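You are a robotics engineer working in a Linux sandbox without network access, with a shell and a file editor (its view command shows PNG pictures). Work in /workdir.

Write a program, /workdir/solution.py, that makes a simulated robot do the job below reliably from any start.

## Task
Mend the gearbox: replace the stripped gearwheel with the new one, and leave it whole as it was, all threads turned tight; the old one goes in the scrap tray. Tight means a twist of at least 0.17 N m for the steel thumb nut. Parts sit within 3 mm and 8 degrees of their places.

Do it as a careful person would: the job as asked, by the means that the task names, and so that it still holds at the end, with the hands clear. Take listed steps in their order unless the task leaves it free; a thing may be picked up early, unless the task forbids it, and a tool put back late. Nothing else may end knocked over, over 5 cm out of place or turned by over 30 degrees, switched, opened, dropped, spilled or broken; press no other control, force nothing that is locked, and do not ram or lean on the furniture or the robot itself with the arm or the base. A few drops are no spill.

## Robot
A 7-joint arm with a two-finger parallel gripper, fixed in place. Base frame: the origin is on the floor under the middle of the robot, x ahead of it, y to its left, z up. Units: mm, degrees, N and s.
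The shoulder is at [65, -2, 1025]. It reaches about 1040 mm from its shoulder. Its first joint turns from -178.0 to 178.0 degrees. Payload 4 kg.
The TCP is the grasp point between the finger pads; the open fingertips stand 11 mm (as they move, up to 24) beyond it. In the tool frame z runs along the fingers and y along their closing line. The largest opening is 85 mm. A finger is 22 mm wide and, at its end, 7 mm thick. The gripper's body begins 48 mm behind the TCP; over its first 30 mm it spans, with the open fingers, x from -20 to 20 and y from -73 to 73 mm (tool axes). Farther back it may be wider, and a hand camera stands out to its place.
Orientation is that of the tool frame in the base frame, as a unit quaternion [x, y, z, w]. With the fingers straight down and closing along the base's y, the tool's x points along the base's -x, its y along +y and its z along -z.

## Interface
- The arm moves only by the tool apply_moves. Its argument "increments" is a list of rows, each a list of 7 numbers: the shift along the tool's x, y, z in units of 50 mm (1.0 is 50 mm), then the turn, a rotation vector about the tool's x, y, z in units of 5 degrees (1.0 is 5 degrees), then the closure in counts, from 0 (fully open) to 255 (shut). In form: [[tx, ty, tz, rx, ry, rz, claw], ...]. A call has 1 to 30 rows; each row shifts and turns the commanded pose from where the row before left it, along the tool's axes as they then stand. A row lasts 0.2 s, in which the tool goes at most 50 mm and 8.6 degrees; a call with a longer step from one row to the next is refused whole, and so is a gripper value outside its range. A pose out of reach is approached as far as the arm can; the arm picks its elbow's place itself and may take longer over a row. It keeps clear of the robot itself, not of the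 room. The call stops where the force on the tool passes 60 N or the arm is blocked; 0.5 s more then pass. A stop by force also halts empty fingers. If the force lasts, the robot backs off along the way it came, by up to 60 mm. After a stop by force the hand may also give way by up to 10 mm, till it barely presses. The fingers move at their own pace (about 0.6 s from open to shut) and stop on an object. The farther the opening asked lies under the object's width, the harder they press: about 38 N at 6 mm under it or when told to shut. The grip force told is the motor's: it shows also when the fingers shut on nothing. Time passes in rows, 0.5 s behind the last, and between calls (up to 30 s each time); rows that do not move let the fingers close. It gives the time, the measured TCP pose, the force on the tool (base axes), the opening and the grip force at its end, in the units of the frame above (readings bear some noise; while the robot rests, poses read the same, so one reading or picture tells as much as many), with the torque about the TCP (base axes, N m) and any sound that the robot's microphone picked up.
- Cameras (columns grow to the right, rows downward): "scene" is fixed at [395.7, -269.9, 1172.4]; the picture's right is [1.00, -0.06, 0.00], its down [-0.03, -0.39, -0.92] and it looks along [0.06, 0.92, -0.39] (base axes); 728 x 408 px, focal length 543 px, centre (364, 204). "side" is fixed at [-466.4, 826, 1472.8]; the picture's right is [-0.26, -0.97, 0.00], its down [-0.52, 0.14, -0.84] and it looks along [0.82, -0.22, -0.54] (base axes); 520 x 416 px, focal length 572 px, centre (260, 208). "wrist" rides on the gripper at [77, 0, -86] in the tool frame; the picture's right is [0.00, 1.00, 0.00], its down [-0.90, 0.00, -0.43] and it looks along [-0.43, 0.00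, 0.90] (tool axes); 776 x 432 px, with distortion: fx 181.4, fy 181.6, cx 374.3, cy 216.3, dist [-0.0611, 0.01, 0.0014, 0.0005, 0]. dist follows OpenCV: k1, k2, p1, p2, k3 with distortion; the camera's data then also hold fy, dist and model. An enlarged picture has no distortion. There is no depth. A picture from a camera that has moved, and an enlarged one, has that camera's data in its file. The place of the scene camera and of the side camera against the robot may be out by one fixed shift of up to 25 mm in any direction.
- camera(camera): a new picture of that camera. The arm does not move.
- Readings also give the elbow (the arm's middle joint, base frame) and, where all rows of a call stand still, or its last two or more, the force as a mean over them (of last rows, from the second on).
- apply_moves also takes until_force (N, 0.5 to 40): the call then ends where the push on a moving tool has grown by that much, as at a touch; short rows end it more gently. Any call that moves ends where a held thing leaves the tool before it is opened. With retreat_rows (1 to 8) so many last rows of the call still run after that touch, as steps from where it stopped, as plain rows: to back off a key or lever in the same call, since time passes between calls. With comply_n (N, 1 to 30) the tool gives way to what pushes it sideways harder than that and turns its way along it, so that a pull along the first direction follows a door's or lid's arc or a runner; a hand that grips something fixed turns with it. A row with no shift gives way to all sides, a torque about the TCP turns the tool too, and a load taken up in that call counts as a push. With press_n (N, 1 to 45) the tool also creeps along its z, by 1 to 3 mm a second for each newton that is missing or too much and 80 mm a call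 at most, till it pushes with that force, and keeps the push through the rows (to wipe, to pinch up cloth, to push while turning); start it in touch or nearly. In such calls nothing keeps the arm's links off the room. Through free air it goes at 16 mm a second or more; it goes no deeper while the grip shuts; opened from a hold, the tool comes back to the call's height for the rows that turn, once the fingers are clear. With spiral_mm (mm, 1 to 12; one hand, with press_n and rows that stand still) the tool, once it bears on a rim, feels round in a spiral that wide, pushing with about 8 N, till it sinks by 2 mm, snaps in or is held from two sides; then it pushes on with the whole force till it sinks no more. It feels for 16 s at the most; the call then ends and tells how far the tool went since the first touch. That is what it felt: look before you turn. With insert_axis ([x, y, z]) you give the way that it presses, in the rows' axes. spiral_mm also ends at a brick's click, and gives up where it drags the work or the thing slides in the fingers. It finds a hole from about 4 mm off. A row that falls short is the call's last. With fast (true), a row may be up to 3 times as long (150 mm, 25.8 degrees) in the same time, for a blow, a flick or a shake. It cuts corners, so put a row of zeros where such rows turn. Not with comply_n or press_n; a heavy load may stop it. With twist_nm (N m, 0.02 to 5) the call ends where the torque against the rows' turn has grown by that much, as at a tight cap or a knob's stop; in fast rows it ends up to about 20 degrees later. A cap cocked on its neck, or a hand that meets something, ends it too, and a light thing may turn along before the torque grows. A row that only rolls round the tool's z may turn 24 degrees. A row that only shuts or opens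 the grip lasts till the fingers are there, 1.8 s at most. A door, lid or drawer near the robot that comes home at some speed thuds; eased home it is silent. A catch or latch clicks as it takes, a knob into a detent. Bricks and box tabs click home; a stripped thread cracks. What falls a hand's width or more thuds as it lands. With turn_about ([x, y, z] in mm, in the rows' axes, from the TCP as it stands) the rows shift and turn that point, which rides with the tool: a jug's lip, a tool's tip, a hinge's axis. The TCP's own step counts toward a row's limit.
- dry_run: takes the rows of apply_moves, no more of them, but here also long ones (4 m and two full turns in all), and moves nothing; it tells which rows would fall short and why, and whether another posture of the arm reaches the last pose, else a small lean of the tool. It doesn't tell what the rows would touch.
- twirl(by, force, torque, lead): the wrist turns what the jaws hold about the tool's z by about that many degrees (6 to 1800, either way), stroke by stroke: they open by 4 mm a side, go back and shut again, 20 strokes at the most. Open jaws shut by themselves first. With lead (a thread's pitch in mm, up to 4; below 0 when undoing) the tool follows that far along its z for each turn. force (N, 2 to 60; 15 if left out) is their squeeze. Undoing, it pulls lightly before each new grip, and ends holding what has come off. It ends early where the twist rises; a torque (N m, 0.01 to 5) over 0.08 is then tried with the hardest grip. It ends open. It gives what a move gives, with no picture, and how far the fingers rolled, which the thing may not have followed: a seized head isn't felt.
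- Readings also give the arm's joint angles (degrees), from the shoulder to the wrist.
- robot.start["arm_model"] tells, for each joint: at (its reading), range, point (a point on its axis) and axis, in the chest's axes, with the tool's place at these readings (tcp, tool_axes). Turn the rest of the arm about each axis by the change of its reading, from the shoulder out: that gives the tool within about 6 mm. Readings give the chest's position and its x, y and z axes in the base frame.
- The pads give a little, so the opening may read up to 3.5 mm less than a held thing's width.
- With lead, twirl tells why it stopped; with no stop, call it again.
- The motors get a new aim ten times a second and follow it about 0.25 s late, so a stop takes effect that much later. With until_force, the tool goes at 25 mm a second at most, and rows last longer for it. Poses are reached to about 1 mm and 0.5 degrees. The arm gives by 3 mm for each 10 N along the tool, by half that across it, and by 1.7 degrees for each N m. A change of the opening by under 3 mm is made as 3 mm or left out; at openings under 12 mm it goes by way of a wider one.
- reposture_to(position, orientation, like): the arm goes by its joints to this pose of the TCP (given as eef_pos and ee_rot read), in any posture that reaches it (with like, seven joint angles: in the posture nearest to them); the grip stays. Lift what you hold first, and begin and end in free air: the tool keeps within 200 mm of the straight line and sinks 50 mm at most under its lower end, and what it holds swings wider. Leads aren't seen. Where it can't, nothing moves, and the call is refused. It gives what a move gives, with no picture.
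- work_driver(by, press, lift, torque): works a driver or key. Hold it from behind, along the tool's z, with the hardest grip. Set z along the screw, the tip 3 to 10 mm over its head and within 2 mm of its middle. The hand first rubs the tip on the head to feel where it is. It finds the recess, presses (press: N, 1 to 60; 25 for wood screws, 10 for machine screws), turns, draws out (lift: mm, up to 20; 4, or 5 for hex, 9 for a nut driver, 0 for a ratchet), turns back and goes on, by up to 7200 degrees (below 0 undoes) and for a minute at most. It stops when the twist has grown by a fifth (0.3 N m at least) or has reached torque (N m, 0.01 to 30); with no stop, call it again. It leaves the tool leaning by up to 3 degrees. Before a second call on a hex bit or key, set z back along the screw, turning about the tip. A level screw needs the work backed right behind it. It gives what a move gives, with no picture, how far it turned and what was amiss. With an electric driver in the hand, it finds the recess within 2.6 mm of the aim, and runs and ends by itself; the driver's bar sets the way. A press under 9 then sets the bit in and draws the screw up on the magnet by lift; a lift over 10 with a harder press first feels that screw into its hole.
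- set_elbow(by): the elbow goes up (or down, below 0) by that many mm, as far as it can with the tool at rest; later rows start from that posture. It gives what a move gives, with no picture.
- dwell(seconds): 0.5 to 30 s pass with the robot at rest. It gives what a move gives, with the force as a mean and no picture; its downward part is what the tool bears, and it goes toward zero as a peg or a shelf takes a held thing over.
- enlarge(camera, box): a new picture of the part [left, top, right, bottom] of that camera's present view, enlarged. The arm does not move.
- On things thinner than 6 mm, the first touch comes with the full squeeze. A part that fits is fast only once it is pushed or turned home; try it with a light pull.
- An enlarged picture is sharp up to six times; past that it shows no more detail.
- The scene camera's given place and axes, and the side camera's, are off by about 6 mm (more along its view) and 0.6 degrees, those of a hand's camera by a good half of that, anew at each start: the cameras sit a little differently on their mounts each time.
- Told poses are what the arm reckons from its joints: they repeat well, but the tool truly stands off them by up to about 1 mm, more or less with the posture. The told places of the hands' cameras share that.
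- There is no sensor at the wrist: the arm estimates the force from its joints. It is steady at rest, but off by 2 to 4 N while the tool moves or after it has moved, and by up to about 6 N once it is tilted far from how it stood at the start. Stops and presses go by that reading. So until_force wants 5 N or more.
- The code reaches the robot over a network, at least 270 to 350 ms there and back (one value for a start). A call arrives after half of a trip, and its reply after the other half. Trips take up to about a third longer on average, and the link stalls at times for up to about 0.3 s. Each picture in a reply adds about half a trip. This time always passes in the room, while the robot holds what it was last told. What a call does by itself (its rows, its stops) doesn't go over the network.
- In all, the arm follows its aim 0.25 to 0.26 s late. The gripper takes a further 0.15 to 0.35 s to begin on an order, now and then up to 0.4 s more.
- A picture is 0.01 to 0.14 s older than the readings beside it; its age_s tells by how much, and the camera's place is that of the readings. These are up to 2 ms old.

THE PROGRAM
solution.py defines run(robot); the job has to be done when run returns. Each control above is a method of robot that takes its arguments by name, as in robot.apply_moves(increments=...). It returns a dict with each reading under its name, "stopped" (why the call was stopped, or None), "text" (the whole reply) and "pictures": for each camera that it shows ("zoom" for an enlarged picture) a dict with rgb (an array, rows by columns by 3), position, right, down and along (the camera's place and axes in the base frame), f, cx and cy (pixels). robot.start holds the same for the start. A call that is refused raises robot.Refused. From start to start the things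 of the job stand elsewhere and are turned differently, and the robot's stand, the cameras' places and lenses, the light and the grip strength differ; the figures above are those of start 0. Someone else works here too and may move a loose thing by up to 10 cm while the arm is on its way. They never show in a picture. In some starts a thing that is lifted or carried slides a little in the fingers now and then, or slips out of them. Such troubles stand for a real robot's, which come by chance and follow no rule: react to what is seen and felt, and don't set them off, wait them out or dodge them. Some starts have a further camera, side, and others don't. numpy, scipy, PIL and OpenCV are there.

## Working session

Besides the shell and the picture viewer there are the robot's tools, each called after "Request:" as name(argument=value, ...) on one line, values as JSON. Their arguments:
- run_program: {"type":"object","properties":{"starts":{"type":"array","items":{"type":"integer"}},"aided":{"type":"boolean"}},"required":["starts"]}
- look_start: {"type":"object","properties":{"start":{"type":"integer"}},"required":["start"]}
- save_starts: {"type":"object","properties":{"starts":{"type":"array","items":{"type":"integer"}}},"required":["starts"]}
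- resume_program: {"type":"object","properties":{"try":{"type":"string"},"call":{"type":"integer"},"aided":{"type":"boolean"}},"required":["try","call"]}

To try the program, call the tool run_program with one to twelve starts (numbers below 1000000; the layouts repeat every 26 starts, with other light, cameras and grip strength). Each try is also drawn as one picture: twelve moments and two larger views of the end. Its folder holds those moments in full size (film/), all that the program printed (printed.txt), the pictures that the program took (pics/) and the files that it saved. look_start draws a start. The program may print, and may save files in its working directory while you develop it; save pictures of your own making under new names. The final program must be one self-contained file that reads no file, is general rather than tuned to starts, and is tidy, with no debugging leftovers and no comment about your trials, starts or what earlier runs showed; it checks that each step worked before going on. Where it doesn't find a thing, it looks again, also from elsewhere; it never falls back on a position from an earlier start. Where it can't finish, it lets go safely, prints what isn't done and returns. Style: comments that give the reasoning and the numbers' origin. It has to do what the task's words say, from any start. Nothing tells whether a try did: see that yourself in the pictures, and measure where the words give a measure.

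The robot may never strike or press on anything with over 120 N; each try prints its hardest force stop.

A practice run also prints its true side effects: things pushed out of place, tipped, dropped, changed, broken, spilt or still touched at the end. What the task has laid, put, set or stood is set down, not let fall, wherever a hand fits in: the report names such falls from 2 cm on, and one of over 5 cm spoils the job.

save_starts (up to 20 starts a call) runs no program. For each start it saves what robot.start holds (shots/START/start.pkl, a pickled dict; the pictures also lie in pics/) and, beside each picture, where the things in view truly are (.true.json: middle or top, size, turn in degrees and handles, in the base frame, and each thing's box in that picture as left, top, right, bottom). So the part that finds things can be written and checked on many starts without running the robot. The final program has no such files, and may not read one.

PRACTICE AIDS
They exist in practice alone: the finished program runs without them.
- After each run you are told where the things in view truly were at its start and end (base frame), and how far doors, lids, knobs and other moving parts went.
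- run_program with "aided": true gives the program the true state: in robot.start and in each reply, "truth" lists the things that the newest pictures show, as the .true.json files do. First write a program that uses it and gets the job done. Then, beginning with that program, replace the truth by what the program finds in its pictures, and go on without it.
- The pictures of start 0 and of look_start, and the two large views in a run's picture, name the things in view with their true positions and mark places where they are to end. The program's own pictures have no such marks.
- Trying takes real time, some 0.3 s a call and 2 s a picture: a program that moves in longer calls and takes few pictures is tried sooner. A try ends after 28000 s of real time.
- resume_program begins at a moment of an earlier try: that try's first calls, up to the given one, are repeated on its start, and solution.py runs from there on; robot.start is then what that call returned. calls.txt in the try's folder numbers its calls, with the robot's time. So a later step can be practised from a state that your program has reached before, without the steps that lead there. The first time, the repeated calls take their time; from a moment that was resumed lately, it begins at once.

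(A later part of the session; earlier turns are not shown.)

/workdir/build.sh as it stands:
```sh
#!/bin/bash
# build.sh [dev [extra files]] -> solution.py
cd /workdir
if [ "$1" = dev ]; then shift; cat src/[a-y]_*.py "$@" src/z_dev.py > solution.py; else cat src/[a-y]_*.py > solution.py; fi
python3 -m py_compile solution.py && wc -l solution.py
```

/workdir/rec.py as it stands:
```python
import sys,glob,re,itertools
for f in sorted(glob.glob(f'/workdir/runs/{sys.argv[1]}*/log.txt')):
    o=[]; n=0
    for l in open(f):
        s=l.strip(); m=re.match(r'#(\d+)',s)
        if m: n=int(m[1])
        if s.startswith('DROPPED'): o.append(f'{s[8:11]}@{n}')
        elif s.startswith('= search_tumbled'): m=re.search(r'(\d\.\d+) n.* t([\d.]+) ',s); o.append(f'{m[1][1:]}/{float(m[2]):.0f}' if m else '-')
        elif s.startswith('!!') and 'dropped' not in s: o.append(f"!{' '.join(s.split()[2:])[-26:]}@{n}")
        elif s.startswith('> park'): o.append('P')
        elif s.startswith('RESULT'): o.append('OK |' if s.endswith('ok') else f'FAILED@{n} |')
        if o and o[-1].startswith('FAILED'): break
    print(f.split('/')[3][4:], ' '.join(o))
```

```bash
cd /workdir; cp -r src src_022; ./build.sh; python3 rec.py 022 | sed 's/ P//g' | cut -c1-700; cat tight.py; python3 tight.py $(ls -d runs/022*) 2>&1 | cut -c1-330 | head -40
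```

```text
1672 solution.py
start41 !slipped out of the fingers@48 .57/152 !slipped out of the fingers@68 .50/150 .22/62 .64/150 .75/47 !slipped out of the fingers@121 .72/44 .71/0 !slipped out of the fingers@396 .93/0 !rip does not suit its seat@414 .94/0
start42
start43 ! stand 21 mm apart, not 28@251 .72/0
start44
start45 !slipped out of the fingers@522 .51/150 .16/94 .40/88 .22/106 .35/74 .62/44 .77/0
start46 !slipped out of the fingers@232
start47
start48
start49
start50
start51 !slipped out of the fingers@215 ! stand 21 mm apart, not 28@264 .80/0
start52
import sys,re,glob,numpy as np
for d in sys.argv[1:]:
    L=open(f'runs/{d}/log.txt').read().split('\n'); k=0
    for i,l in enumerate(L):
        if l.strip().startswith('> screw_down'): k=0
        if l.strip().startswith('> tighten'):
            k+=1
            if k>2: continue
            ind=len(l)-len(l.lstrip()); T=[];W=[];G=[]
            for m in L[i+1:]:
                if len(m)-len(m.lstrip())<=ind: break
                g=re.search(r'#(\d+) t.* r(-?[\d.]+) .*Tz (\S+) w (\S+) (\S+)',m)
                if g and abs(float(g[2]))>1: T.append(float(g[3]));W.append(float(g[4]));G.append(float(g[5]))
            idle=np.mean(T[2:15])
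            print(d[4:],k,f'grip{G[15]:.0f} idle{idle:.2f}+-{np.std(T[2:15]):.2f}',' '.join(f'{100*(t-idle):.0f}' for t in T[15:]),'| w',' '.join(f'{w}' for w in W[15::4]))
Traceback (most recent call last):
  File "/workdir/tight.py", line 3, in <module>
    L=open(f'runs/{d}/log.txt').read().split('\n'); k=0
      ~~~~^^^^^^^^^^^^^^^^^^^^^
FileNotFoundError: [Errno 2] No such file or directory: 'runs/runs/022_start41/log.txt'
```

```bash
cd /workdir; python3 tight.py $(cd runs; ls -d 022*) 2>&1 | cut -c1-260; cat tight.py
```

```text
start41 1 grip44 idle-0.05+-0.08 10 16 17 12 9 1 -1 -2 6 9 28 35 35 | w 24.0 24.0 23.2 23.6
start41 1 grip44 idle0.13+-0.04 16 1 -5 4 13 17 39 43 32 21 27 | w 23.6 23.2 23.6
start42 1 grip46 idle-0.07+-0.03 41 40 35 28 39 | w 23.5 24.0
start42 1 grip46 idle-0.13+-0.03 20 22 14 16 10 6 15 19 33 37 | w 24.0 23.5 23.3
start43 1 grip40 idle0.11+-0.06 -4 -0 -2 10 -0 11 3 -7 -8 8 11 2 -8 -0 6 14 10 -2 -0 -10 -1 -7 -0 14 1 14 6 5 -9 -1 -1 -6 5 -4 9 -7 12 6 9 -8 -1 -7 6 6 2 | w 23.0 23.0 23.0 23.0 23.0 23.0 23.0 23.0 23.0 23.0 23.0 23.0
start43 2 grip36 idle0.08+-0.07 41 32 22 33 | w 23.0
start43 1 grip40 idle0.02+-0.10 26 22 31 37 46 36 | w 23.7 24.0
start44 1 grip34 idle-0.09+-0.02 25 16 20 23 24 16 5 -2 -1 | w 24.0 24.0 23.2
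start44 1 grip35 idle-0.06+-0.03 36 35 34 37 38 | w 23.6 24.0
start45 1 grip38 idle0.02+-0.05 15 32 22 28 9 10 4 10 | w 23.9 23.6
start45 1 grip38 idle-0.02+-0.06 30 34 30 33 33 24 | w 23.6 23.9
start46 1 grip25 idle0.00+-0.04 8 -0 -5 -0 3 3 12 18 18 21 22 10 10 13 10 5 3 3 -4 -9 -16 -10 -9 2 6 14 1 2 4 3 6 -1 -0 -4 -4 -6 4 7 7 16 17 12 9 13 6 | w 24.0 23.5 23.1 23.5 24.0 23.5 23.1 23.5 24.0 23.5 23.1 23.5
start46 1 grip26 idle-0.03+-0.04 23 18 23 22 18 10 6 10 19 | w 24.0 23.5 23.1
start47 1 grip24 idle-0.02+-0.05 14 23 15 11 14 20 20 | w 24.1 23.5
start47 1 grip25 idle0.06+-0.05 12 16 17 12 4 -4 -2 6 9 13 17 21 25 15 26 | w 24.1 24.1 23.5 23.5
start48 1 grip37 idle-0.15+-0.04 32 21 22 19 14 10 11 10 | w 24.0 23.6
start48 1 grip36 idle-0.11+-0.05 4 5 3 12 9 24 29 28 35 41 41 | w 23.6 23.2 23.6
start49 1 grip30 idle0.03+-0.09 18 12 19 21 15 25 19 19 17 | w 24.0 23.6 23.2
start49 1 grip30 idle0.03+-0.06 17 16 22 8 12 9 11 6 6 9 11 4 14 24 25 7 9 14 9 20 16 -1 -0 19 12 12 20 15 22 25 | w 24.0 23.6 23.2 23.6 24.0 23.6 23.2 23.6
start50 1 grip31 idle0.07+-0.09 21 34 21 8 9 8 10 9 13 2 16 21 21 16 33 | w 24.0 23.6 23.2 23.6
start50 1 grip30 idle0.08+-0.06 26 31 33 12 2 12 4 -1 3 6 | w 23.6 24.0 23.6
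start51 1 grip29 idle-0.07+-0.05 21 14 -8 7 3 13 21 26 30 33 | w 24.0 23.5 23.5
start51 1 grip25 idle-0.08+-0.04 2 10 9 5 7 13 15 22 24 15 22 | w 24.0 23.5 23.3
start52 1 grip22 idle-0.02+-0.06 32 27 31 18 16 11 4 4 10 | w 24.1 24.1 23.1
start52 1 grip22 idle0.02+-0.05 30 24 25 22 17 6 12 3 -5 1 | w 23.7 24.1 23.7
import sys,re,glob,numpy as np
for d in sys.argv[1:]:
    L=open(f'runs/{d}/log.txt').read().split('\n'); k=0
    for i,l in enumerate(L):
        if l.strip().startswith('> screw_down'): k=0
        if l.strip().startswith('> tighten'):
            k+=1
            if k>2: continue
            ind=len(l)-len(l.lstrip()); T=[];W=[];G=[]
            for m in L[i+1:]:
                if len(m)-len(m.lstrip())<=ind: break
                g=re.search(r'#(\d+) t.* r(-?[\d.]+) .*Tz (\S+) w (\S+) (\S+)',m)
                if g and abs(float(g[2]))>1: T.append(float(g[3]));W.append(float(g[4]));G.append(float(g[5]))
            idle=np.mean(T[2:15])
            print(d[4:],k,f'grip{G[15]:.0f} idle{idle:.2f}+-{np.std(T[2:15]):.2f}',' '.join(f'{100*(t-idle):.0f}' for t in T[15:]),'| w',' '.join(f'{w}' for w in W[15::4]))
```

```bash
cd /workdir; wc -l src/*.py; cat src/a_head.py src/d_arm.py
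```

```text
   98 src/a_head.py
  227 src/b_shapes.py
  344 src/c_vision.py
  200 src/d_arm.py
  803 src/e_job.py
   81 src/z_dev.py
 1753 total
"""Mend the winder gearbox: swap the stripped gearwheel for the new one.

The leaflet's steps 9 to 4 are undone (crank wheel, two thumb nuts, bridge, spacer,
output gear, gearwheel), the stripped wheel is laid in the scrap tray, and the steps are
done again with the new wheel.

Everything is found by fitting edge models of the parts to pictures of the hand camera.
The gearbox stands loose on the table and any part may be moved or may slip, so a thing is
looked for right before it is touched, and each step is checked before the next begins.

Units: mm, degrees, N, N m. A pose is a 4 x 4 matrix, in the base frame unless said otherwise.
"""
from collections import namedtuple
from contextlib import suppress
from functools import partial
from itertools import product

import cv2
import numpy as np
from scipy.optimize import least_squares
from scipy.spatial.transform import Rotation

UP = np.array([0.0, 0.0, 1.0])


# ----------------------------------------------------------------------------- poses

def pose(at=(0, 0, 0), yaw=0.0, turn=None):
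    """The pose at a place, turned by yaw about z or by the rotation vector `turn`."""
    T = np.eye(4)
    T[:3, :3] = Rotation.from_rotvec(UP * yaw if turn is None else turn, degrees=True).as_matrix()
    T[:3, 3] = at
    return T


def inv(T):
    return np.linalg.inv(T)


def apply(T, points):
    return np.asarray(points, float) @ T[:3, :3].T + T[:3, 3]


def shifted(T, by):
    return pose(by) @ T


def placed(T, at):
    """The same orientation at another place."""
    return shifted(T, np.asarray(at, float) - T[:3, 3])


def at_height(T, z):
    return shifted(T, UP * (z - T[2, 3]))


def turned(T, turn, about):
    """T after a turn by a rotation vector (base axes) about a point."""
    return pose(about, turn=turn) @ pose(-np.asarray(about, float)) @ T


def turn_of(T):
    return Rotation.from_matrix(T[:3, :3]).as_rotvec(degrees=True)


def yaw_of(T):
    return float(np.degrees(np.arctan2(T[1, 0], T[0, 0])))


def tilt_of(T):
    return float(np.degrees(np.arccos(np.clip(T[2, 2], -1, 1))))


def lowest(T, points):
    return float(apply(T, points)[:, 2].min())


def gap(A, B):
    """How far two poses differ, a degree counting as a millimetre."""
    return float(np.hypot(norm(A[:3, 3] - B[:3, 3]), norm(turn_of(inv(A) @ B))))


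def wrap(angle, period=360.0):
    return (angle + period / 2) % period - period / 2


def heading(angle):
    return np.array([np.cos(np.radians(angle)), np.sin(np.radians(angle)), 0.0])


def norm(v):
    return np.linalg.norm(v, axis=-1)


def unit(v):
    return v / np.maximum(norm(v), 1e-9)[..., None]


# ----------------------------------------------------------------------------- arm

class Mishap(Exception):
    """A step went wrong in a way that looking again and repeating it may mend."""


class Unfinished(Exception):
    """The job cannot go on."""


def hand_pose(at, side, lean=0.0):
    """Fingers down, with the camera towards the heading `side`. A lean about the closing line
    raises the camera."""
    return pose(at, side) @ pose(turn=(0, -lean, 0)) @ pose(turn=(180, 0, 0))


def lean_of(T):
    return float(np.degrees(np.arctan2(T[2, 0], -T[2, 2])))


CAMERA_MOUNT = pose((76.8, 0, -86.1), turn=(0, -25.5, 0)) @ pose(yaw=90)    # as told, in the tool's frame


class Arm:
    """Moves in the base frame and pictures of the hand camera.

    The tool's readings scatter by a third of a millimetre and stand about 1 mm off the camera's
    told places, which are steadier. So all poses here are reckoned from the camera's."""

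    def __init__(self, robot):
        self.robot, self.reading = robot, robot.start
        self.wide = robot.start["pictures"]["wrist"]
        self.correction = np.eye(4)           # the hand camera's true pose in its told one
        self.offsets = []
        self.reckon_from(View(self.wide))
        self.aim = self.tool                  # the commanded pose, from which the rows count
        self.opening = min(self.width, 85.0)
        self.least_width = 0.0                # fingers that close farther have lost what they held
        chest = pose(robot.start["chest position"])
        chest[:3, :3] = np.transpose(robot.start["chest axes"])
        model = robot.start["arm_model"]
        joints = apply(chest, model["point"])
        self.shoulder = np.r_[joints[0, :2], joints[1, 2]]
        self.upper_arm, self.forearm = norm(joints[3] - joints[1]), norm(joints[5] - joints[3])
        self.hand_length = norm(apply(chest, model["tcp"]) - joints[5])

    def reckon_from(self, view):
        self.tool = view.told @ inv(CAMERA_MOUNT)
        self.offsets.append(self.tool[:3, 3] - self.reading["eef_pos"])

    def take(self, reading):
        self.reading = reading
        self.tool = pose(reading["eef_pos"] + np.mean(self.offsets, 0),
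                         turn=Rotation.from_quat(reading["ee_rot"]).as_rotvec(degrees=True))

    @property
    def width(self):
        return float(self.reading["gripper_width"])

    def azimuth(self, point):
        return float(np.degrees(np.arctan2(*(point - self.shoulder)[1::-1])))

    def wind(self, T):
        """About what the last joint reads at this pose: 0 with the camera away from the shoulder."""
        return wrap(yaw_of(T) - self.azimuth(T[:3, 3]))

    def overstretches(self, T):
        return norm(apply(T, -self.hand_length * UP) - self.shoulder) > self.upper_arm + self.forearm - 10

    def reaches(self, T):
        """Whether the arm takes a pose with its elbow up and bent by 135 degrees at most, and with
        its wrist bent down or aside: a wrist that comes straight flips over."""
        way = apply(T, -self.hand_length * UP) - self.shoulder
        cosine = (norm(way) ** 2 - self.upper_arm ** 2 - self.forearm ** 2) / (2 * self.upper_arm * self.forearm)
        if self.overstretches(T) or cosine < -0.7:
            return False
        droop = np.arccos((self.forearm + self.upper_arm * cosine) / norm(way)) - np.arcsin(unit(way)[2])
        forearm = pose(yaw=self.azimuth(self.shoulder + way)) @ pose(turn=(0, np.degrees(droop), 0))
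        _, aside, up = T[:3, 2] @ forearm[:3, :3]
        return 0.6 * abs(aside) - up > 0.25

    def within_reach(self, T):
        """T, drawn in towards the shoulder as far as it has to be."""
        while self.overstretches(T):
            T = shifted(T, -5 * heading(self.azimuth(T[:3, 3])))
        return T

    def unfold(self):
        """In free air, leaves a posture with the shoulder or the wrist bent backwards, in which
        other joints soon come to their limits. Tells whether it has moved."""
        joints = self.reading["joint angles"]
        if min(joints[1], joints[5]) < 0:
            out, wind = self.azimuth(self.aim[:3, 3]), float(np.clip(joints[6], -120, 120))
            turn = Rotation.from_matrix(hand_pose((0, 0, 0), out + wind)[:3, :3])
            with suppress(self.robot.Refused):
                self.take(self.robot.reposture_to(position=self.aim[:3, 3].tolist(), orientation=turn.as_quat().tolist(),
                                                  like=[out, 20, 0, 85, 0, 75, wind]))
                self.aim = self.tool
                return True
        return False

    def follow(self, path, count, **stops):
        """Goes along path(0 to 1) in `count` rows. Tells whether one of the stops asked for ended it."""
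        poses = [path(k / count) for k in range(count + 1)]
        steps = [inv(a) @ b for a, b in zip(poses, poses[1:])]
        rows = [np.r_[step[:3, 3] / 50, turn_of(step) / 5, 255 * (1 - self.opening / 85)].tolist() for step in steps]
        for first in range(0, count, 30):
            self.take(self.robot.apply_moves(increments=rows[first:first + 30], **stops))
            stopped, aim = self.reading["stopped"], poses[min(first + 30, count)]
            if stopped:                       # the aim stays on the path, as far as the tool got
                aim = min(map(path, np.linspace(0, 1, 100 * count + 1)), key=lambda T: gap(T, self.tool))
            # The commanded pose is not told. Leaning it towards each reading keeps errors from adding up.
            astray, error = gap(aim, self.tool) > 12, inv(aim) @ self.tool    # a touch alone holds it back by 7 mm
            self.aim = self.tool if astray else aim @ pose(0.3 * error[:3, 3], turn=0.3 * turn_of(error))
            if self.width < self.least_width:
                self.least_width = 0.0
                raise Mishap("it slipped out of the fingers")
            if astray or (stopped and not stops):
                raise Mishap(f"the arm did not get there ({stopped or 'out of reach'})")
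            if stopped:
                return True
        return False

    def move(self, target, step=40.0, **stops):
        """Goes straight to a pose, `step` mm a row, rolling the way that the last joint allows."""
        start, joint = self.aim, self.reading["joint angles"][6]
        way, wound = target[:3, 3] - start[:3, 3], joint + wrap(self.wind(start) - joint)
        roll = self.wind(target) - wound + wrap(self.azimuth(target[:3, 3]) - self.azimuth(start[:3, 3]))
        lean, end_lean = (turn_of(T @ inv(hand_pose(T[:3, 3], yaw_of(T)))) for T in (start, target))

        def path(s):
            return (pose(start[:3, 3] + s * way, turn=lean + s * (end_lean - lean))
                    @ hand_pose((0, 0, 0), yaw_of(start) + s * roll))

        return self.follow(path, 1 + int(max(norm(way) / step, (abs(roll) + norm(end_lean - lean)) / 8.4)), **stops)

    def rise(self, by, step=40.0, **stops):
        start = self.aim
        return self.follow(lambda s: shifted(start, s * by * UP), 1 + int(abs(by) / step), **stops)

    def roll(self, angle, step=23.9, **stops):
        """Turns about the fingers' axis, anticlockwise as seen from above."""
        start = self.aim
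        return self.follow(lambda s: start @ pose(yaw=-s * angle), 1 + int(abs(angle) / step), **stops)

    def nudge(self):
        """Turns clockwise by 2 degrees, and tells the torque against that."""
        self.roll(-2)
        return self.reading["ft_torque"][2]

    def jaws(self, opening):
        self.opening, self.least_width = float(np.clip(opening, 0, 85)), 0.0
        self.rise(0)

    def grasp(self, width):
        """Shuts on a thing of this width with the full squeeze, which comes 6 mm under it."""
        self.jaws(width - 7)
        if abs(self.width - width) > 3.5:
            raise Mishap(f"the fingers stand {self.width:.0f} mm apart, not {width:.0f}")
        self.least_width = width - 5

    def lower(self, target):
        """Goes to a pose where there should be nothing to meet, and stops if there is. The force
        reading wanders by up to 4 N on the way."""
        if self.move(target, 5.0, until_force=10):
            raise Mishap("something is in the way")

    def feel_down(self, to):
        """Sinks at 7 mm a second till it touches, or to the height `to`. Tells whether it touched."""
        return self.rise(to - self.aim[2, 3], 1.5, until_force=6)

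    def rub(self, radius, turn):
        """From a touch, pushes with about 4 N while it circles and rocks about the upright, and ends
        where it began. The radius stays small, because the loose gearbox is dragged along once the
        part has dropped in."""
        start = shifted(self.aim, -1.2 * UP)
        self.move(start)

        def path(s):
            swell = np.sin(np.pi * s)
            return shifted(turned(start, turn * np.sin(2 * np.pi * s) * UP, start[:3, 3]),
                           radius * swell * heading(1080 * s))

        self.follow(path, 24)

    def look(self, points):
        """An enlarged picture of the part of the hand camera's view that holds these points."""
        local = apply(inv(self.tool @ CAMERA_MOUNT @ self.correction), points)
        flat = np.clip(local / np.maximum(local[:, 2:], 1.0), [-3, -3, 1], [3, 3, 1])
        pixels = cv2.projectPoints(flat, np.zeros(3), np.zeros(3), *lens_of(self.wide))[0][:, 0]
        size = np.array(self.wide["rgb"].shape[1::-1])
        low = np.clip(pixels.min(0), 0, size - 40)
        high = np.clip(pixels.max(0), low + 40, size)
        reply = self.robot.enlarge(camera="wrist", box=[int(x) for x in (*low, *high)])
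        view = View(reply["pictures"]["zoom"], self.correction)
        self.reckon_from(view)
        view.blockers = [(hand_shape(self.width), self.tool)]
        return view
```

```bash
cd /workdir; sed -n 1,420p src/e_job.py
```

```text
# ----------------------------------------------------------------------------- the job

SEEN, SURE = 0.6, 0.75    # a thing that is there shows 0.75 to 0.98 of its edges, a wrong pose mostly under 0.5
CLEARANCE = 12.0          # over the tallest thing, when going sideways
CAUGHT = 3.0              # whatever can catch a part stops it 6 mm or more over its seat
PITCH = 1.0               # of the M6 studs
THREAD = 6.5              # how far a nut rises before it is surely off its thread
STROKE = 300.0            # a whole number of the nut's flats, and within the last joint's range
TIGHT = 0.17              # the twist that the task asks for
PLAY = 12.0               # how much wider than a part the fingers open around it
LEANS = (-37.0, 60.0)     # beyond these the hand's camera, or its back, comes down to the bench


class Part:
    """A loose thing. seat: its place in the gearbox's frame; entry: the height there of the top of
    what it slides onto; bands: where the pads hold it, as (width, height of the fingertips, height
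    of its top), the usual one first; sides: the camera's headings in its frame at which the fingers
    meet it squarely."""

    def __init__(self, name, shape, seat=(0, 0, 0), entry=0.0, bands=((0, 0, 0),), sides=range(0, 360, 15)):
        self.name, self.shape, self.seat, self.entry = name, shape, pose(seat), entry
        self.bands, self.sides = bands, sides
        self.width, self.tips, _ = bands[0]
        self.body = [(shape, np.eye(4))]
        self.hull = shape.hull()
        self.pose = None
        self.mounted = False
        self.fallen = False                       # it may lie any way up, and on other things
        self.tried = []                           # the tool's poses at which it was reached for when fallen
        self.tight = False
        self.driver, self.ratio = None, 0.0       # the part that turns it, and by how much

    def outline(self, T, margin):
        """The corners of a box around it at pose T."""
        low, high = self.hull.min(0) - [margin, margin, 0], self.hull.max(0) + [margin, margin, 0]
        return apply(T, [[x, y, z] for x in (low[0], high[0]) for y in (low[1], high[1]) for z in (low[2], high[2])])

    def turns(self, reach=180.0):
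        """Turns to try, up to `reach` either way. A step moves the rim by 2 mm at most, and a
        tooth by 1 mm, which is how close a tooth's edges lie."""
        reach = min(reach, self.shape.period / 2)
        step = min(np.degrees(2.0 / norm(self.hull[:, :2]).max()), 1.8)
        return np.linspace(-reach, reach, 2 * int(np.ceil(reach / step)) + 1)


class Repair:
    def __init__(self, robot):
        self.robot, self.arm = robot, Arm(robot)
        self.base = Part("gearbox", base_shape())
        self.pinion = Part("drive pinion", pinion_shape(), (-SHAFTS, 0, 12))
        self.old, self.new = (Part(name, gearwheel_shape(missing), (0, 0, 12), 51, [(28.5, 11, 20), (64.5, 0, 8)],
                                   range(0, 360, 36))
                              for name, missing in (("stripped gearwheel", range(16, 20)), ("new gearwheel", ())))
        self.output = Part("output gear", output_shape(), (SHAFTS, 0, 22), 47, [(16, 13, 32), (64.5, 0, 8)])
        self.spacer = Part("spacer", spacer_shape(), (0, 0, 33), 51, [(16, 2, 10)])
        self.bridge = Part("bridge", bridge_shape(), (0, 0, 44), 58, [(38, 1.5, 11.5)], (0, 180))
        self.nuts = [Part(f"thumb nut at the {end} end", nut_shape(), (x, 0, 49), 58, [(23.2, 3, 14)], range(15, 360, 30))
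                     for end, x in (("crank", -STUDS), ("output", STUDS))]
        self.crank = Part("crank wheel", crank_shape(), (-SHAFTS, 0, 52), 64, [(46, 13, 23)])
        self.tray = Part("scrap tray", tray_shape())
        for part, driver, ratio in ((self.new, self.pinion, -10 / 24), (self.output, self.new, -10 / 24),
                                    (self.crank, self.pinion, 1.0)):
            part.driver, part.ratio = driver, ratio
        self.covers = [self.crank, *self.nuts, self.bridge, self.spacer, self.output]   # as they come off
        self.parts = [self.base, self.pinion, self.old, *self.covers, self.new, self.tray]
        for part in self.parts[:-2]:
            part.mounted = True
        self.table = None                         # the height of the bench
        self.bench = None                         # the last overview and its clutter
        self.held, self.grip = None, None         # the part in the fingers, and its pose in the tool's frame
        self.doubts = []                          # what has to be reported at the end

    # ------------------------------------------------------------------------- what is where

    def known(self, but=()):
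        return [part for part in self.parts if part.pose is not None and part is not self.held and part not in but]

    def things(self, but=()):
        """Shapes and poses of all that is known, the held part included."""
        held = [(self.held.shape, self.arm.tool @ self.grip)] if self.held and self.held not in but else []
        return [(part.shape, part.pose) for part in self.known(but)] + held

    def assembly(self):
        return [part for part in self.parts if part.mounted]

    def gearbox(self):
        """The base and all that is on it, as one body."""
        return [(part.shape, part.seat if part.pose is None else inv(self.base.pose) @ part.pose)
                for part in self.assembly()]

    def move_gearbox(self, T):
        for part, (_, inner) in zip(self.assembly(), self.gearbox()):
            part.pose = T @ inner

    def seat_of(self, part):
        """Where the part goes, turned to suit the one that drives it."""
        turn = part.ratio * wrap(yaw_of(inv(self.base.pose) @ part.driver.pose), 180) if part.driver else 0.0
        return self.base.pose @ part.seat @ pose(yaw=turn)

    def standing(self, T):
        """The pose upright on the bench under T."""
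        return pose((*T[:2, 3], self.table), yaw_of(T))

    def side_for(self, part):
        """The fingers have room across the gearbox, and the camera sees most when over its middle."""
        return yaw_of(self.base.pose) + (0 if part.seat[0, 3] < 0 else 180)

    def hand_for(self, part, place, grip):
        """The tool's pose that puts a part at a place, as near to side_for as its symmetry allows."""
        off, period = wrap(self.side_for(part) - yaw_of(place @ inv(grip))), part.shape.period
        return place @ pose(yaw=round(off / period) * period if period else off) @ inv(grip)

    # ------------------------------------------------------------------------- getting about

    def safe_height(self, T):
        """The TCP's height at which the hand, turned like T, and its load pass over everything."""
        load = np.array([[x, 0, fingertip(0)] for x in (-11, 11)])
        if self.held:
            load = np.vstack([load, apply(self.grip, self.held.hull)])
        tallest = max(apply(part.pose, part.hull)[:, 2].max() for part in self.known())
        return tallest + CLEARANCE + T[2, 3] - lowest(T, load)

    def climb(self):
        short = self.safe_height(self.arm.aim) - self.arm.aim[2, 3]
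        if short > 2:
            self.arm.rise(short, 15.0)

    def travel(self, target):
        """Goes to the safe height over a pose, or to the pose if that is higher. A hand that leans
        far is turned round upright, as its camera would else swing below the fingers."""
        arm = self.arm
        self.climb()
        for T in (arm.aim, target):
            if tilt_of(T) < 155:
                upright = hand_pose(T[:3, 3], yaw_of(T))
                arm.move(arm.within_reach(at_height(upright, self.safe_height(upright) + 10)), 30.0)
        arm.move(arm.within_reach(at_height(target, max(target[2, 3], self.safe_height(target)))), 30.0)

    def lookout(self, point):
        """A pose from which the hand camera sees 650 by 400 mm of bench around a point on it."""
        side = self.arm.azimuth(point)
        if self.base.pose is not None:
            side -= wrap(side - yaw_of(self.base.pose) - 90, 180)
        return self.arm.within_reach(hand_pose(point - 90 * heading(side) + 260 * UP, side))

    def look_around(self, point, radius):
        return self.arm.look(point + np.c_[ring(radius, 12), np.zeros(12)])

    # ------------------------------------------------------------------------- finding things

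    def find_gearbox(self):
        """Rays of two cameras say roughly where the blue bridge is; a look from above settles it."""
        arm = self.arm
        sightings = [s for picture in self.robot.start["pictures"].values() for s in bridge_sightings(picture)]
        first, tried = arm.aim, []
        for swing in (0, 25, -25, 50, -50):
            if swing:
                arm.move(turned(first, swing * UP, arm.shoulder))
                for camera in ("wrist", "scene"):
                    sightings += bridge_sightings(self.robot.camera(camera=camera)["pictures"][camera])
            for place in [p for p in crossings(sightings) if all(norm(p - q) > 30 for q in tried)][:2]:
                tried.append(place)
                above = self.lookout(place - 30 * UP)
                arm.move(arm.within_reach(at_height(above, max(above[2, 3], first[2, 3] - 80))))
                fit = self.spot_gearbox(self.look_around(place, 170), place[2] - 49 + np.arange(-60, 61, 12))
                if fit.score > SEEN:
                    self.table = fit.pose[2, 3]
                    return self.move_gearbox(fit.pose)
        raise Unfinished("the gearbox was not found")

    def spot_gearbox(self, view, levels):
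        """The gearbox anywhere in a picture from above, standing at one of these heights."""
        body, best = self.gearbox(), Fit(None, 0.0, 0)
        for pixels in patches(colour_mask(view.rgb, BLUE), 61)[:2]:
            guesses = []
            for level in levels:
                flat = view.on_level(pixels, level + 49)[:, :2].astype(np.float32)
                middle, (a, b), angle = cv2.minAreaRect(flat)
                guesses += [pose((*middle, level), angle + 90 * (a < b) + turn) for turn in (-3, 0, 3, 177, 180, 183)]
            fit = search(view, body, guesses, 50, [8, 8, 12, 0, 0, 3], keep=6)
            fit = refine(view, body, fit.pose, [3, 3, 5, 0, 0, 1])
            best = max(best, fit, key=lambda f: f.score)
        return best

    def calibrate(self):
        """Feels the bench's height, then finds how the hand camera sits on its mount."""
        arm = self.arm
        self.survey()
        arm.jaws(25)
        probe = self.free_spot(self.spacer, inv(hand_pose(fingertip(25) * UP, 0)))
        self.travel(probe)
        arm.lower(shifted(probe, 22 * UP))
        if not arm.feel_down(probe[2, 3] - 20):
            raise Unfinished("the bench is not where the gearbox seems to stand")
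        arm.rise(2.5)
        arm.rise(-5, 0.5, until_force=5)
        self.look_around(probe[:3, 3], 20)        # a picture tells the tool's height best
        self.table = arm.tool[2, 3] - fingertip(25)
        self.move_gearbox(at_height(self.base.pose, self.table))
        self.climb()
        arm.opening = 85
        for _ in range(3):
            middle, body = self.base.pose[:3, 3], self.gearbox()
            out = arm.azimuth(middle)
            stands = [(-10, 0, roll) for roll in (-150, -75, 0, 75, 150)] + [(-77, 70, 30), (-77, -70, -30)]
            views, fits = [], []
            for ahead, left, roll in stands:
                self.travel(hand_pose(apply(pose(middle, out), [ahead, left, 0]), out + roll))
                view = arm.look(self.base.outline(self.base.pose, 15))
                guesses = [shifted(self.base.pose, z * UP) for z in (-8, -4, 0, 4, 8)]
                fit = search(view, body, guesses, 16, [5, 5, 5, 1, 1, 3], keep=2)
                fit = refine(view, body, fit.pose, [5, 5, 5, 1, 1, 3], reach=1.0)
                if fit.score > SEEN:
                    views.append(view)
                    fits.append(fit)
            if len(views) >= 6:
                correction, T, error = solve_mount(views, body, fits, self.table)
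                if error < 0.35:
                    arm.correction = correction
                    return self.move_gearbox(T)
            self.sight_gearbox()
        raise Unfinished("the pictures of the gearbox do not agree")

    def survey(self, along=0.0):
        """An overview of the gearbox and the room in front of it, or of the bench farther along."""
        point = apply(self.base.pose, [along, 0, 0]) - 40 * heading(yaw_of(self.lookout(self.base.pose[:3, 3])))
        self.travel(self.lookout(point))
        if self.arm.unfold():
            self.travel(self.lookout(point))
        view = self.look_around(point, 230)
        self.bench = view, clutter(view, self.table)

    def sight_gearbox(self, but=None):
        """Finds the gearbox anew, as every touch may have nudged it: from where the hand is, else
        from higher up. The part `but` is no guide to it. Tells how far it has moved."""
        last = at_height(self.base.pose, self.table)
        guides = [part for part in self.assembly() if part is not but]
        body, others = [(part.shape, inv(self.base.pose) @ part.pose) for part in guides], self.things(but=guides)
        for span, turns in ((4, (-1.5, 0, 1.5)), (30, range(-16, 17, 2)), (110, range(-45, 46, 3))):
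            if span > 100:
                self.travel(self.lookout(last[:3, 3]))
            view = self.arm.look(self.base.outline(last, span + 4))
            fit = search(view, body, [last @ pose(yaw=t) for t in turns], span, [3, 3, 0.5, 0, 0, 2], others, keep=3)
            fit = refine(view, body, fit.pose, [1, 1, 0.3, 0, 0, 1], others, 0.8)
            if fit.score > SEEN and fit.count > 200:
                self.move_gearbox(fit.pose)
                return gap(last, fit.pose)
        raise Mishap("the gearbox is not where it was")

    def sight_on_shaft(self, part):
        """Looks for a part on its seat, else anywhere along its shaft, and measures its pose."""
        seat, others = self.base.pose @ part.seat, self.things(but=[part])
        near, top = pose(seat[:3, 3], yaw_of(part.pose)), max(part.entry - part.seat[2, 3], 0)
        view = self.arm.look(np.vstack([part.outline(shifted(near, z * UP), 4) for z in (0, top)]))
        for heights in ([0], np.arange(0, top + 2, 2)):
            guesses = [near @ pose(z * UP, turn) for z in heights for turn in part.turns(1 if part is self.bridge else 30)]
            fit = search(view, part.body, guesses, 0, [0.3, 0.3, 1.5, 0, 0, 3], others, keep=8)
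            if fit.score > SURE:
                break
        if fit.pose[2, 3] - seat[2, 3] < CAUGHT:  # one picture confounds height and place, so use the known height
            home = refine(view, part.body, at_height(fit.pose, seat[2, 3]), [1, 1, 0, 0, 0, 1], others, 1.0)
            fit = home if home.score > fit.score - 0.1 else fit
        if fit.score > SEEN and norm(fit.pose[:2, 3] - seat[:2, 3]) < 2:
            part.pose = fit.pose
            return True
        return False

    def sight_loose(self, part, near):
        """Looks for a part that stands on its foot within 12 mm of a pose, turned any way."""
        view = self.arm.look(part.outline(near, 16))
        others, slack = self.things(but=[part]), [3, 3, 0, 0, 0, 4]
        fit = search(view, part.body, [near @ pose(yaw=turn) for turn in part.turns()], 12, slack, others, keep=8)
        if part in (self.new, self.old):          # one tooth on, only the small wheel tells the difference
            fit = max((refine(view, part.body, fit.pose @ pose(yaw=turn), slack, others, 0.6)
                       for turn in range(0, int(part.shape.period), 15)), key=lambda f: f.score)
        if fit.score > SEEN:
            part.pose = fit.pose
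        return fit.score > SEEN

    def hover(self, part, T):
        self.travel(hand_pose(T[:3, 3], self.side_for(part)))

    def clutter_without(self, parts):
        """The last overview's clutter, less these parts and the slivers that they leave."""
        view, covered = self.bench
        covered = covered.astype(np.uint8)
        for part in parts:
            hull = view.project(apply(part.pose, np.vstack([part.hull, part.hull * [1, 1, 0]])))
            cv2.fillConvexPoly(covered, cv2.convexHull(hull.astype(np.int32)), 0)
        return cv2.morphologyEx(covered, cv2.MORPH_OPEN, np.ones((9, 9), np.uint8)).astype(bool)

    def candidates(self, part):
        """Poses in the last overview at which something like the part stands, the likeliest first."""
        view, covered = self.bench[0], self.clutter_without(self.known(but=[part]))
        length, fits = np.ptp(part.hull[:, 0]), []
        for pixels in patches(covered, 1):
            flat = view.on_level(pixels, self.table + part.hull[:, 2].mean())[:, :2].astype(np.float32)
            middle, sides, _ = cv2.minAreaRect(flat)
            if 0.6 * length < max(sides) < 1.5 * length + 30:
                guesses = [pose((*middle, self.table), turn) for turn in np.arange(0, part.shape.period or 1, 4)]
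                fits.append(search(view, part.body, guesses, 25, [3, 3, 0, 0, 0, 4], self.things(but=[part])))
        return [fit.pose for fit in sorted(fits, key=lambda f: -f.score)[:3] if fit.score > 0.4]

    def leads(self, part, before):
        """Points of the bench where a fallen part may lie, the likeliest first: patches of its size
        that are new since the overview `before` or that nothing known explains, near its last place."""
        view, level = self.bench[0], self.table + 20
        if part is self.bridge:                   # too long for that, but the only blue part
            spots = [cv2.minAreaRect(view.on_level(pixels, level)[:, :2].astype(np.float32))[0]
                     for pixels in patches(colour_mask(view.rgb, BLUE), 61)[:1]]
        else:
            signs = 0.6 * changes(before, view, self.table) + 0.4 * self.clutter_without(self.known(but=[part]))
            flat = view.on_level(np.dstack(np.meshgrid(*map(np.arange, view.size))), level)[..., :2]
            radius = part.hull[:, 0].max()
            blur = 0.6 * radius / view.pixel_size(view.on_level(view.size / 2, level))
            merit = cv2.GaussianBlur(signs, (0, 0), blur) - cv2.GaussianBlur(signs, (0, 0), 2.5 * blur)
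            merit /= 1 + (norm(flat - part.pose[:2, 3]) / 250) ** 2
            spots = []
            while len(spots) < 4 and merit.max() > 0.07:
                spots.append(flat.reshape(-1, 2)[merit.argmax()])
                merit[norm(flat - spots[-1]) < radius + 12] = 0
        return [np.r_[spot, self.table] for spot in [*spots, part.pose[:2, 3]]]

    def sight_fallen(self, part, before):
        """Looks from three sides at each place where a part may have come to lie, any way up."""
        arm, best = self.arm, Fit(None, 0.46, 0)  # a tumbled part shows 0.5 to 0.9 of its edges
        taken = np.array([apply(other.pose, other.shape.middle()) for other in self.known(but=[part])])
        for spot in self.leads(part, before):
            views = []
            for wind in np.copysign(120, arm.wind(arm.aim)) * np.array([1, 0, -1]):
                self.travel(hand_pose(spot, arm.azimuth(spot) + wind))
                views.append(self.look_around(spot + 15 * UP, part.hull[:, 0].max() + 35))
            fit = search_tumbled(views, part.shape, spot, self.things(but=[part]))
            if fit.score > best.score + 0.03 and norm(taken - apply(fit.pose, part.shape.middle())).min() > 8:
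                best = fit
            if best.score > SURE or evidence(best) > 200:
                break
        if best.pose is None:
            return False
        part.pose, part.fallen = best.pose, True
        if part is self.spacer and tilt_of(part.pose) > 90:      # it is the same either way up
            part.pose = part.pose @ turned(np.eye(4), (180, 0, 0), part.shape.middle())
        if apply(part.pose, part.hull * [1, 1, 0])[:, 2].max() < self.table + 2.5:      # its foot is flat on the bench
            part.pose, part.fallen = self.standing(part.pose), False
        elif tilt_of(part.pose) < 4 and norm((part.pose - self.seat_of(part))[:2, 3]) < 2:
            part.mounted, part.fallen = True, False
        return True

    def find_nearby(self, part):
        """Looks for a part from right above its last known place."""
        self.hover(part, part.pose)
        seat = (self.base.pose @ part.seat)[:3, 3]
        if norm(seat[:2] - part.pose[:2, 3]) > 6:
            return not part.fallen and self.sight_loose(part, part.pose)
        part.pose, part.mounted = pose(seat, yaw_of(part.pose)), True
        if self.sight_gearbox(but=part) > 8:
            return self.find_nearby(part)
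        part.mounted = self.sight_on_shaft(part)
        part.fallen = not part.mounted
        return part.mounted

    def find(self, part):
        """Finds a part where it was last, or else anywhere on the bench, and ends above it."""
        if part.pose is not None and self.find_nearby(part):
            return
        before = self.bench[0]
        for along in (0, 0, 220, -220):           # twice, as it may be moved while the hand is on its way
            self.survey(along)
            for guess in [] if part.fallen else self.candidates(part):
                self.hover(part, guess)
                if self.sight_loose(part, guess):
                    return
            if part.pose is not None and part is not self.tray and self.sight_fallen(part, before):
                return
        raise Unfinished(f"the {part.name} was not found")

    def stances(self, part, grip):
        """Poses of the tool that hold a part as nearly upright as the hand can lean, on the bench at
        the gearbox's origin. Leaning far, the wrist stays on the robot's side, to the left or right.
        A gear held by its rim keeps the hand 32 mm up, which allows 10 degrees more."""
        box = self.standing(self.base.pose)
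        square = self.hand_for(part, box, grip)
        lean = np.clip(lean_of(square), LEANS[0], LEANS[1] + 10 * (self.arm.width > 60))
        if abs(lean) > 20:
            out = self.arm.azimuth(box[:3, 3]) + 180 * (lean < 0)
            hands = [hand_pose(box[:3, 3], out + aside, lean) for aside in (65, -65, 90, -90)]
            hands = [shifted(T, box[:3, 3] - apply(T @ grip, part.shape.middle())) for T in hands]
        else:
            hands = [turned(square, turn * UP, box[:3, 3]) for turn in (0, 30, -30, 60, -60, 90, -90)]
        load = np.vstack([apply(grip, part.hull), [[x, 0, fingertip(self.arm.width)] for x in (-11, 11)]])
        return [shifted(T, (self.table - lowest(T, load)) * UP) for T in hands]

    def room_for(self, part, grip):
        """The tool's pose that sets the part on bare bench on the near side of the gearbox, as
        close to its seat as the last overview shows room for it and for the opened hand; else None."""
        view, covered = self.bench
        box = self.standing(self.base.pose)
        line = np.arange(-320, 321, 2.0)
        cells = np.dstack([*np.meshgrid(line, line), np.zeros((len(line),) * 2)])
        pixels = view.project(apply(box, cells))
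        bare = (view.inside(pixels) & (view.sample(covered.astype(np.uint8), pixels) == 0)).astype(np.uint8)
        for other in self.known():
            flat = apply(inv(box) @ other.pose, other.hull)[:, :2]
            cv2.fillConvexPoly(bare, cv2.convexHull(((flat - line[0]) / 2).astype(np.int32)), 0)
        opening = self.arm.width + PLAY
        fingers = np.c_[oblong(-12, 12, -opening / 2 - 20, opening / 2 + 20), np.full(4, 12)]
        for spare in (25, 8) if part.fallen else (8,):           # a fallen part may still have to tip onto its foot
            for hand in self.stances(part, grip):
                footprint = np.zeros((161, 161), np.uint8)
                for points in (fingers, apply(grip, part.hull)):
                    flat = apply(inv(box) @ hand, points)[:, :2]
                    cv2.fillConvexPoly(footprint, cv2.convexHull((flat / 2 + 80).astype(np.int32)), 1)
                footprint = cv2.dilate(footprint, np.ones((spare | 1, spare | 1), np.uint8))
                spots = cells[cv2.erode(bare, footprint, borderValue=0) > 0]
                spots = spots[spots[:, 1] * apply(inv(box), self.arm.shoulder)[1] >= 0]
                while len(spots):
                    spot = spots[norm(spots - part.seat[:3, 3]).argmin()]
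                    T = shifted(hand, box[:3, :3] @ spot)
                    if self.serves(T) and abs(self.arm.wind(T)) < 160 and self.too_low(T, opening) < 3:
                        return T
```

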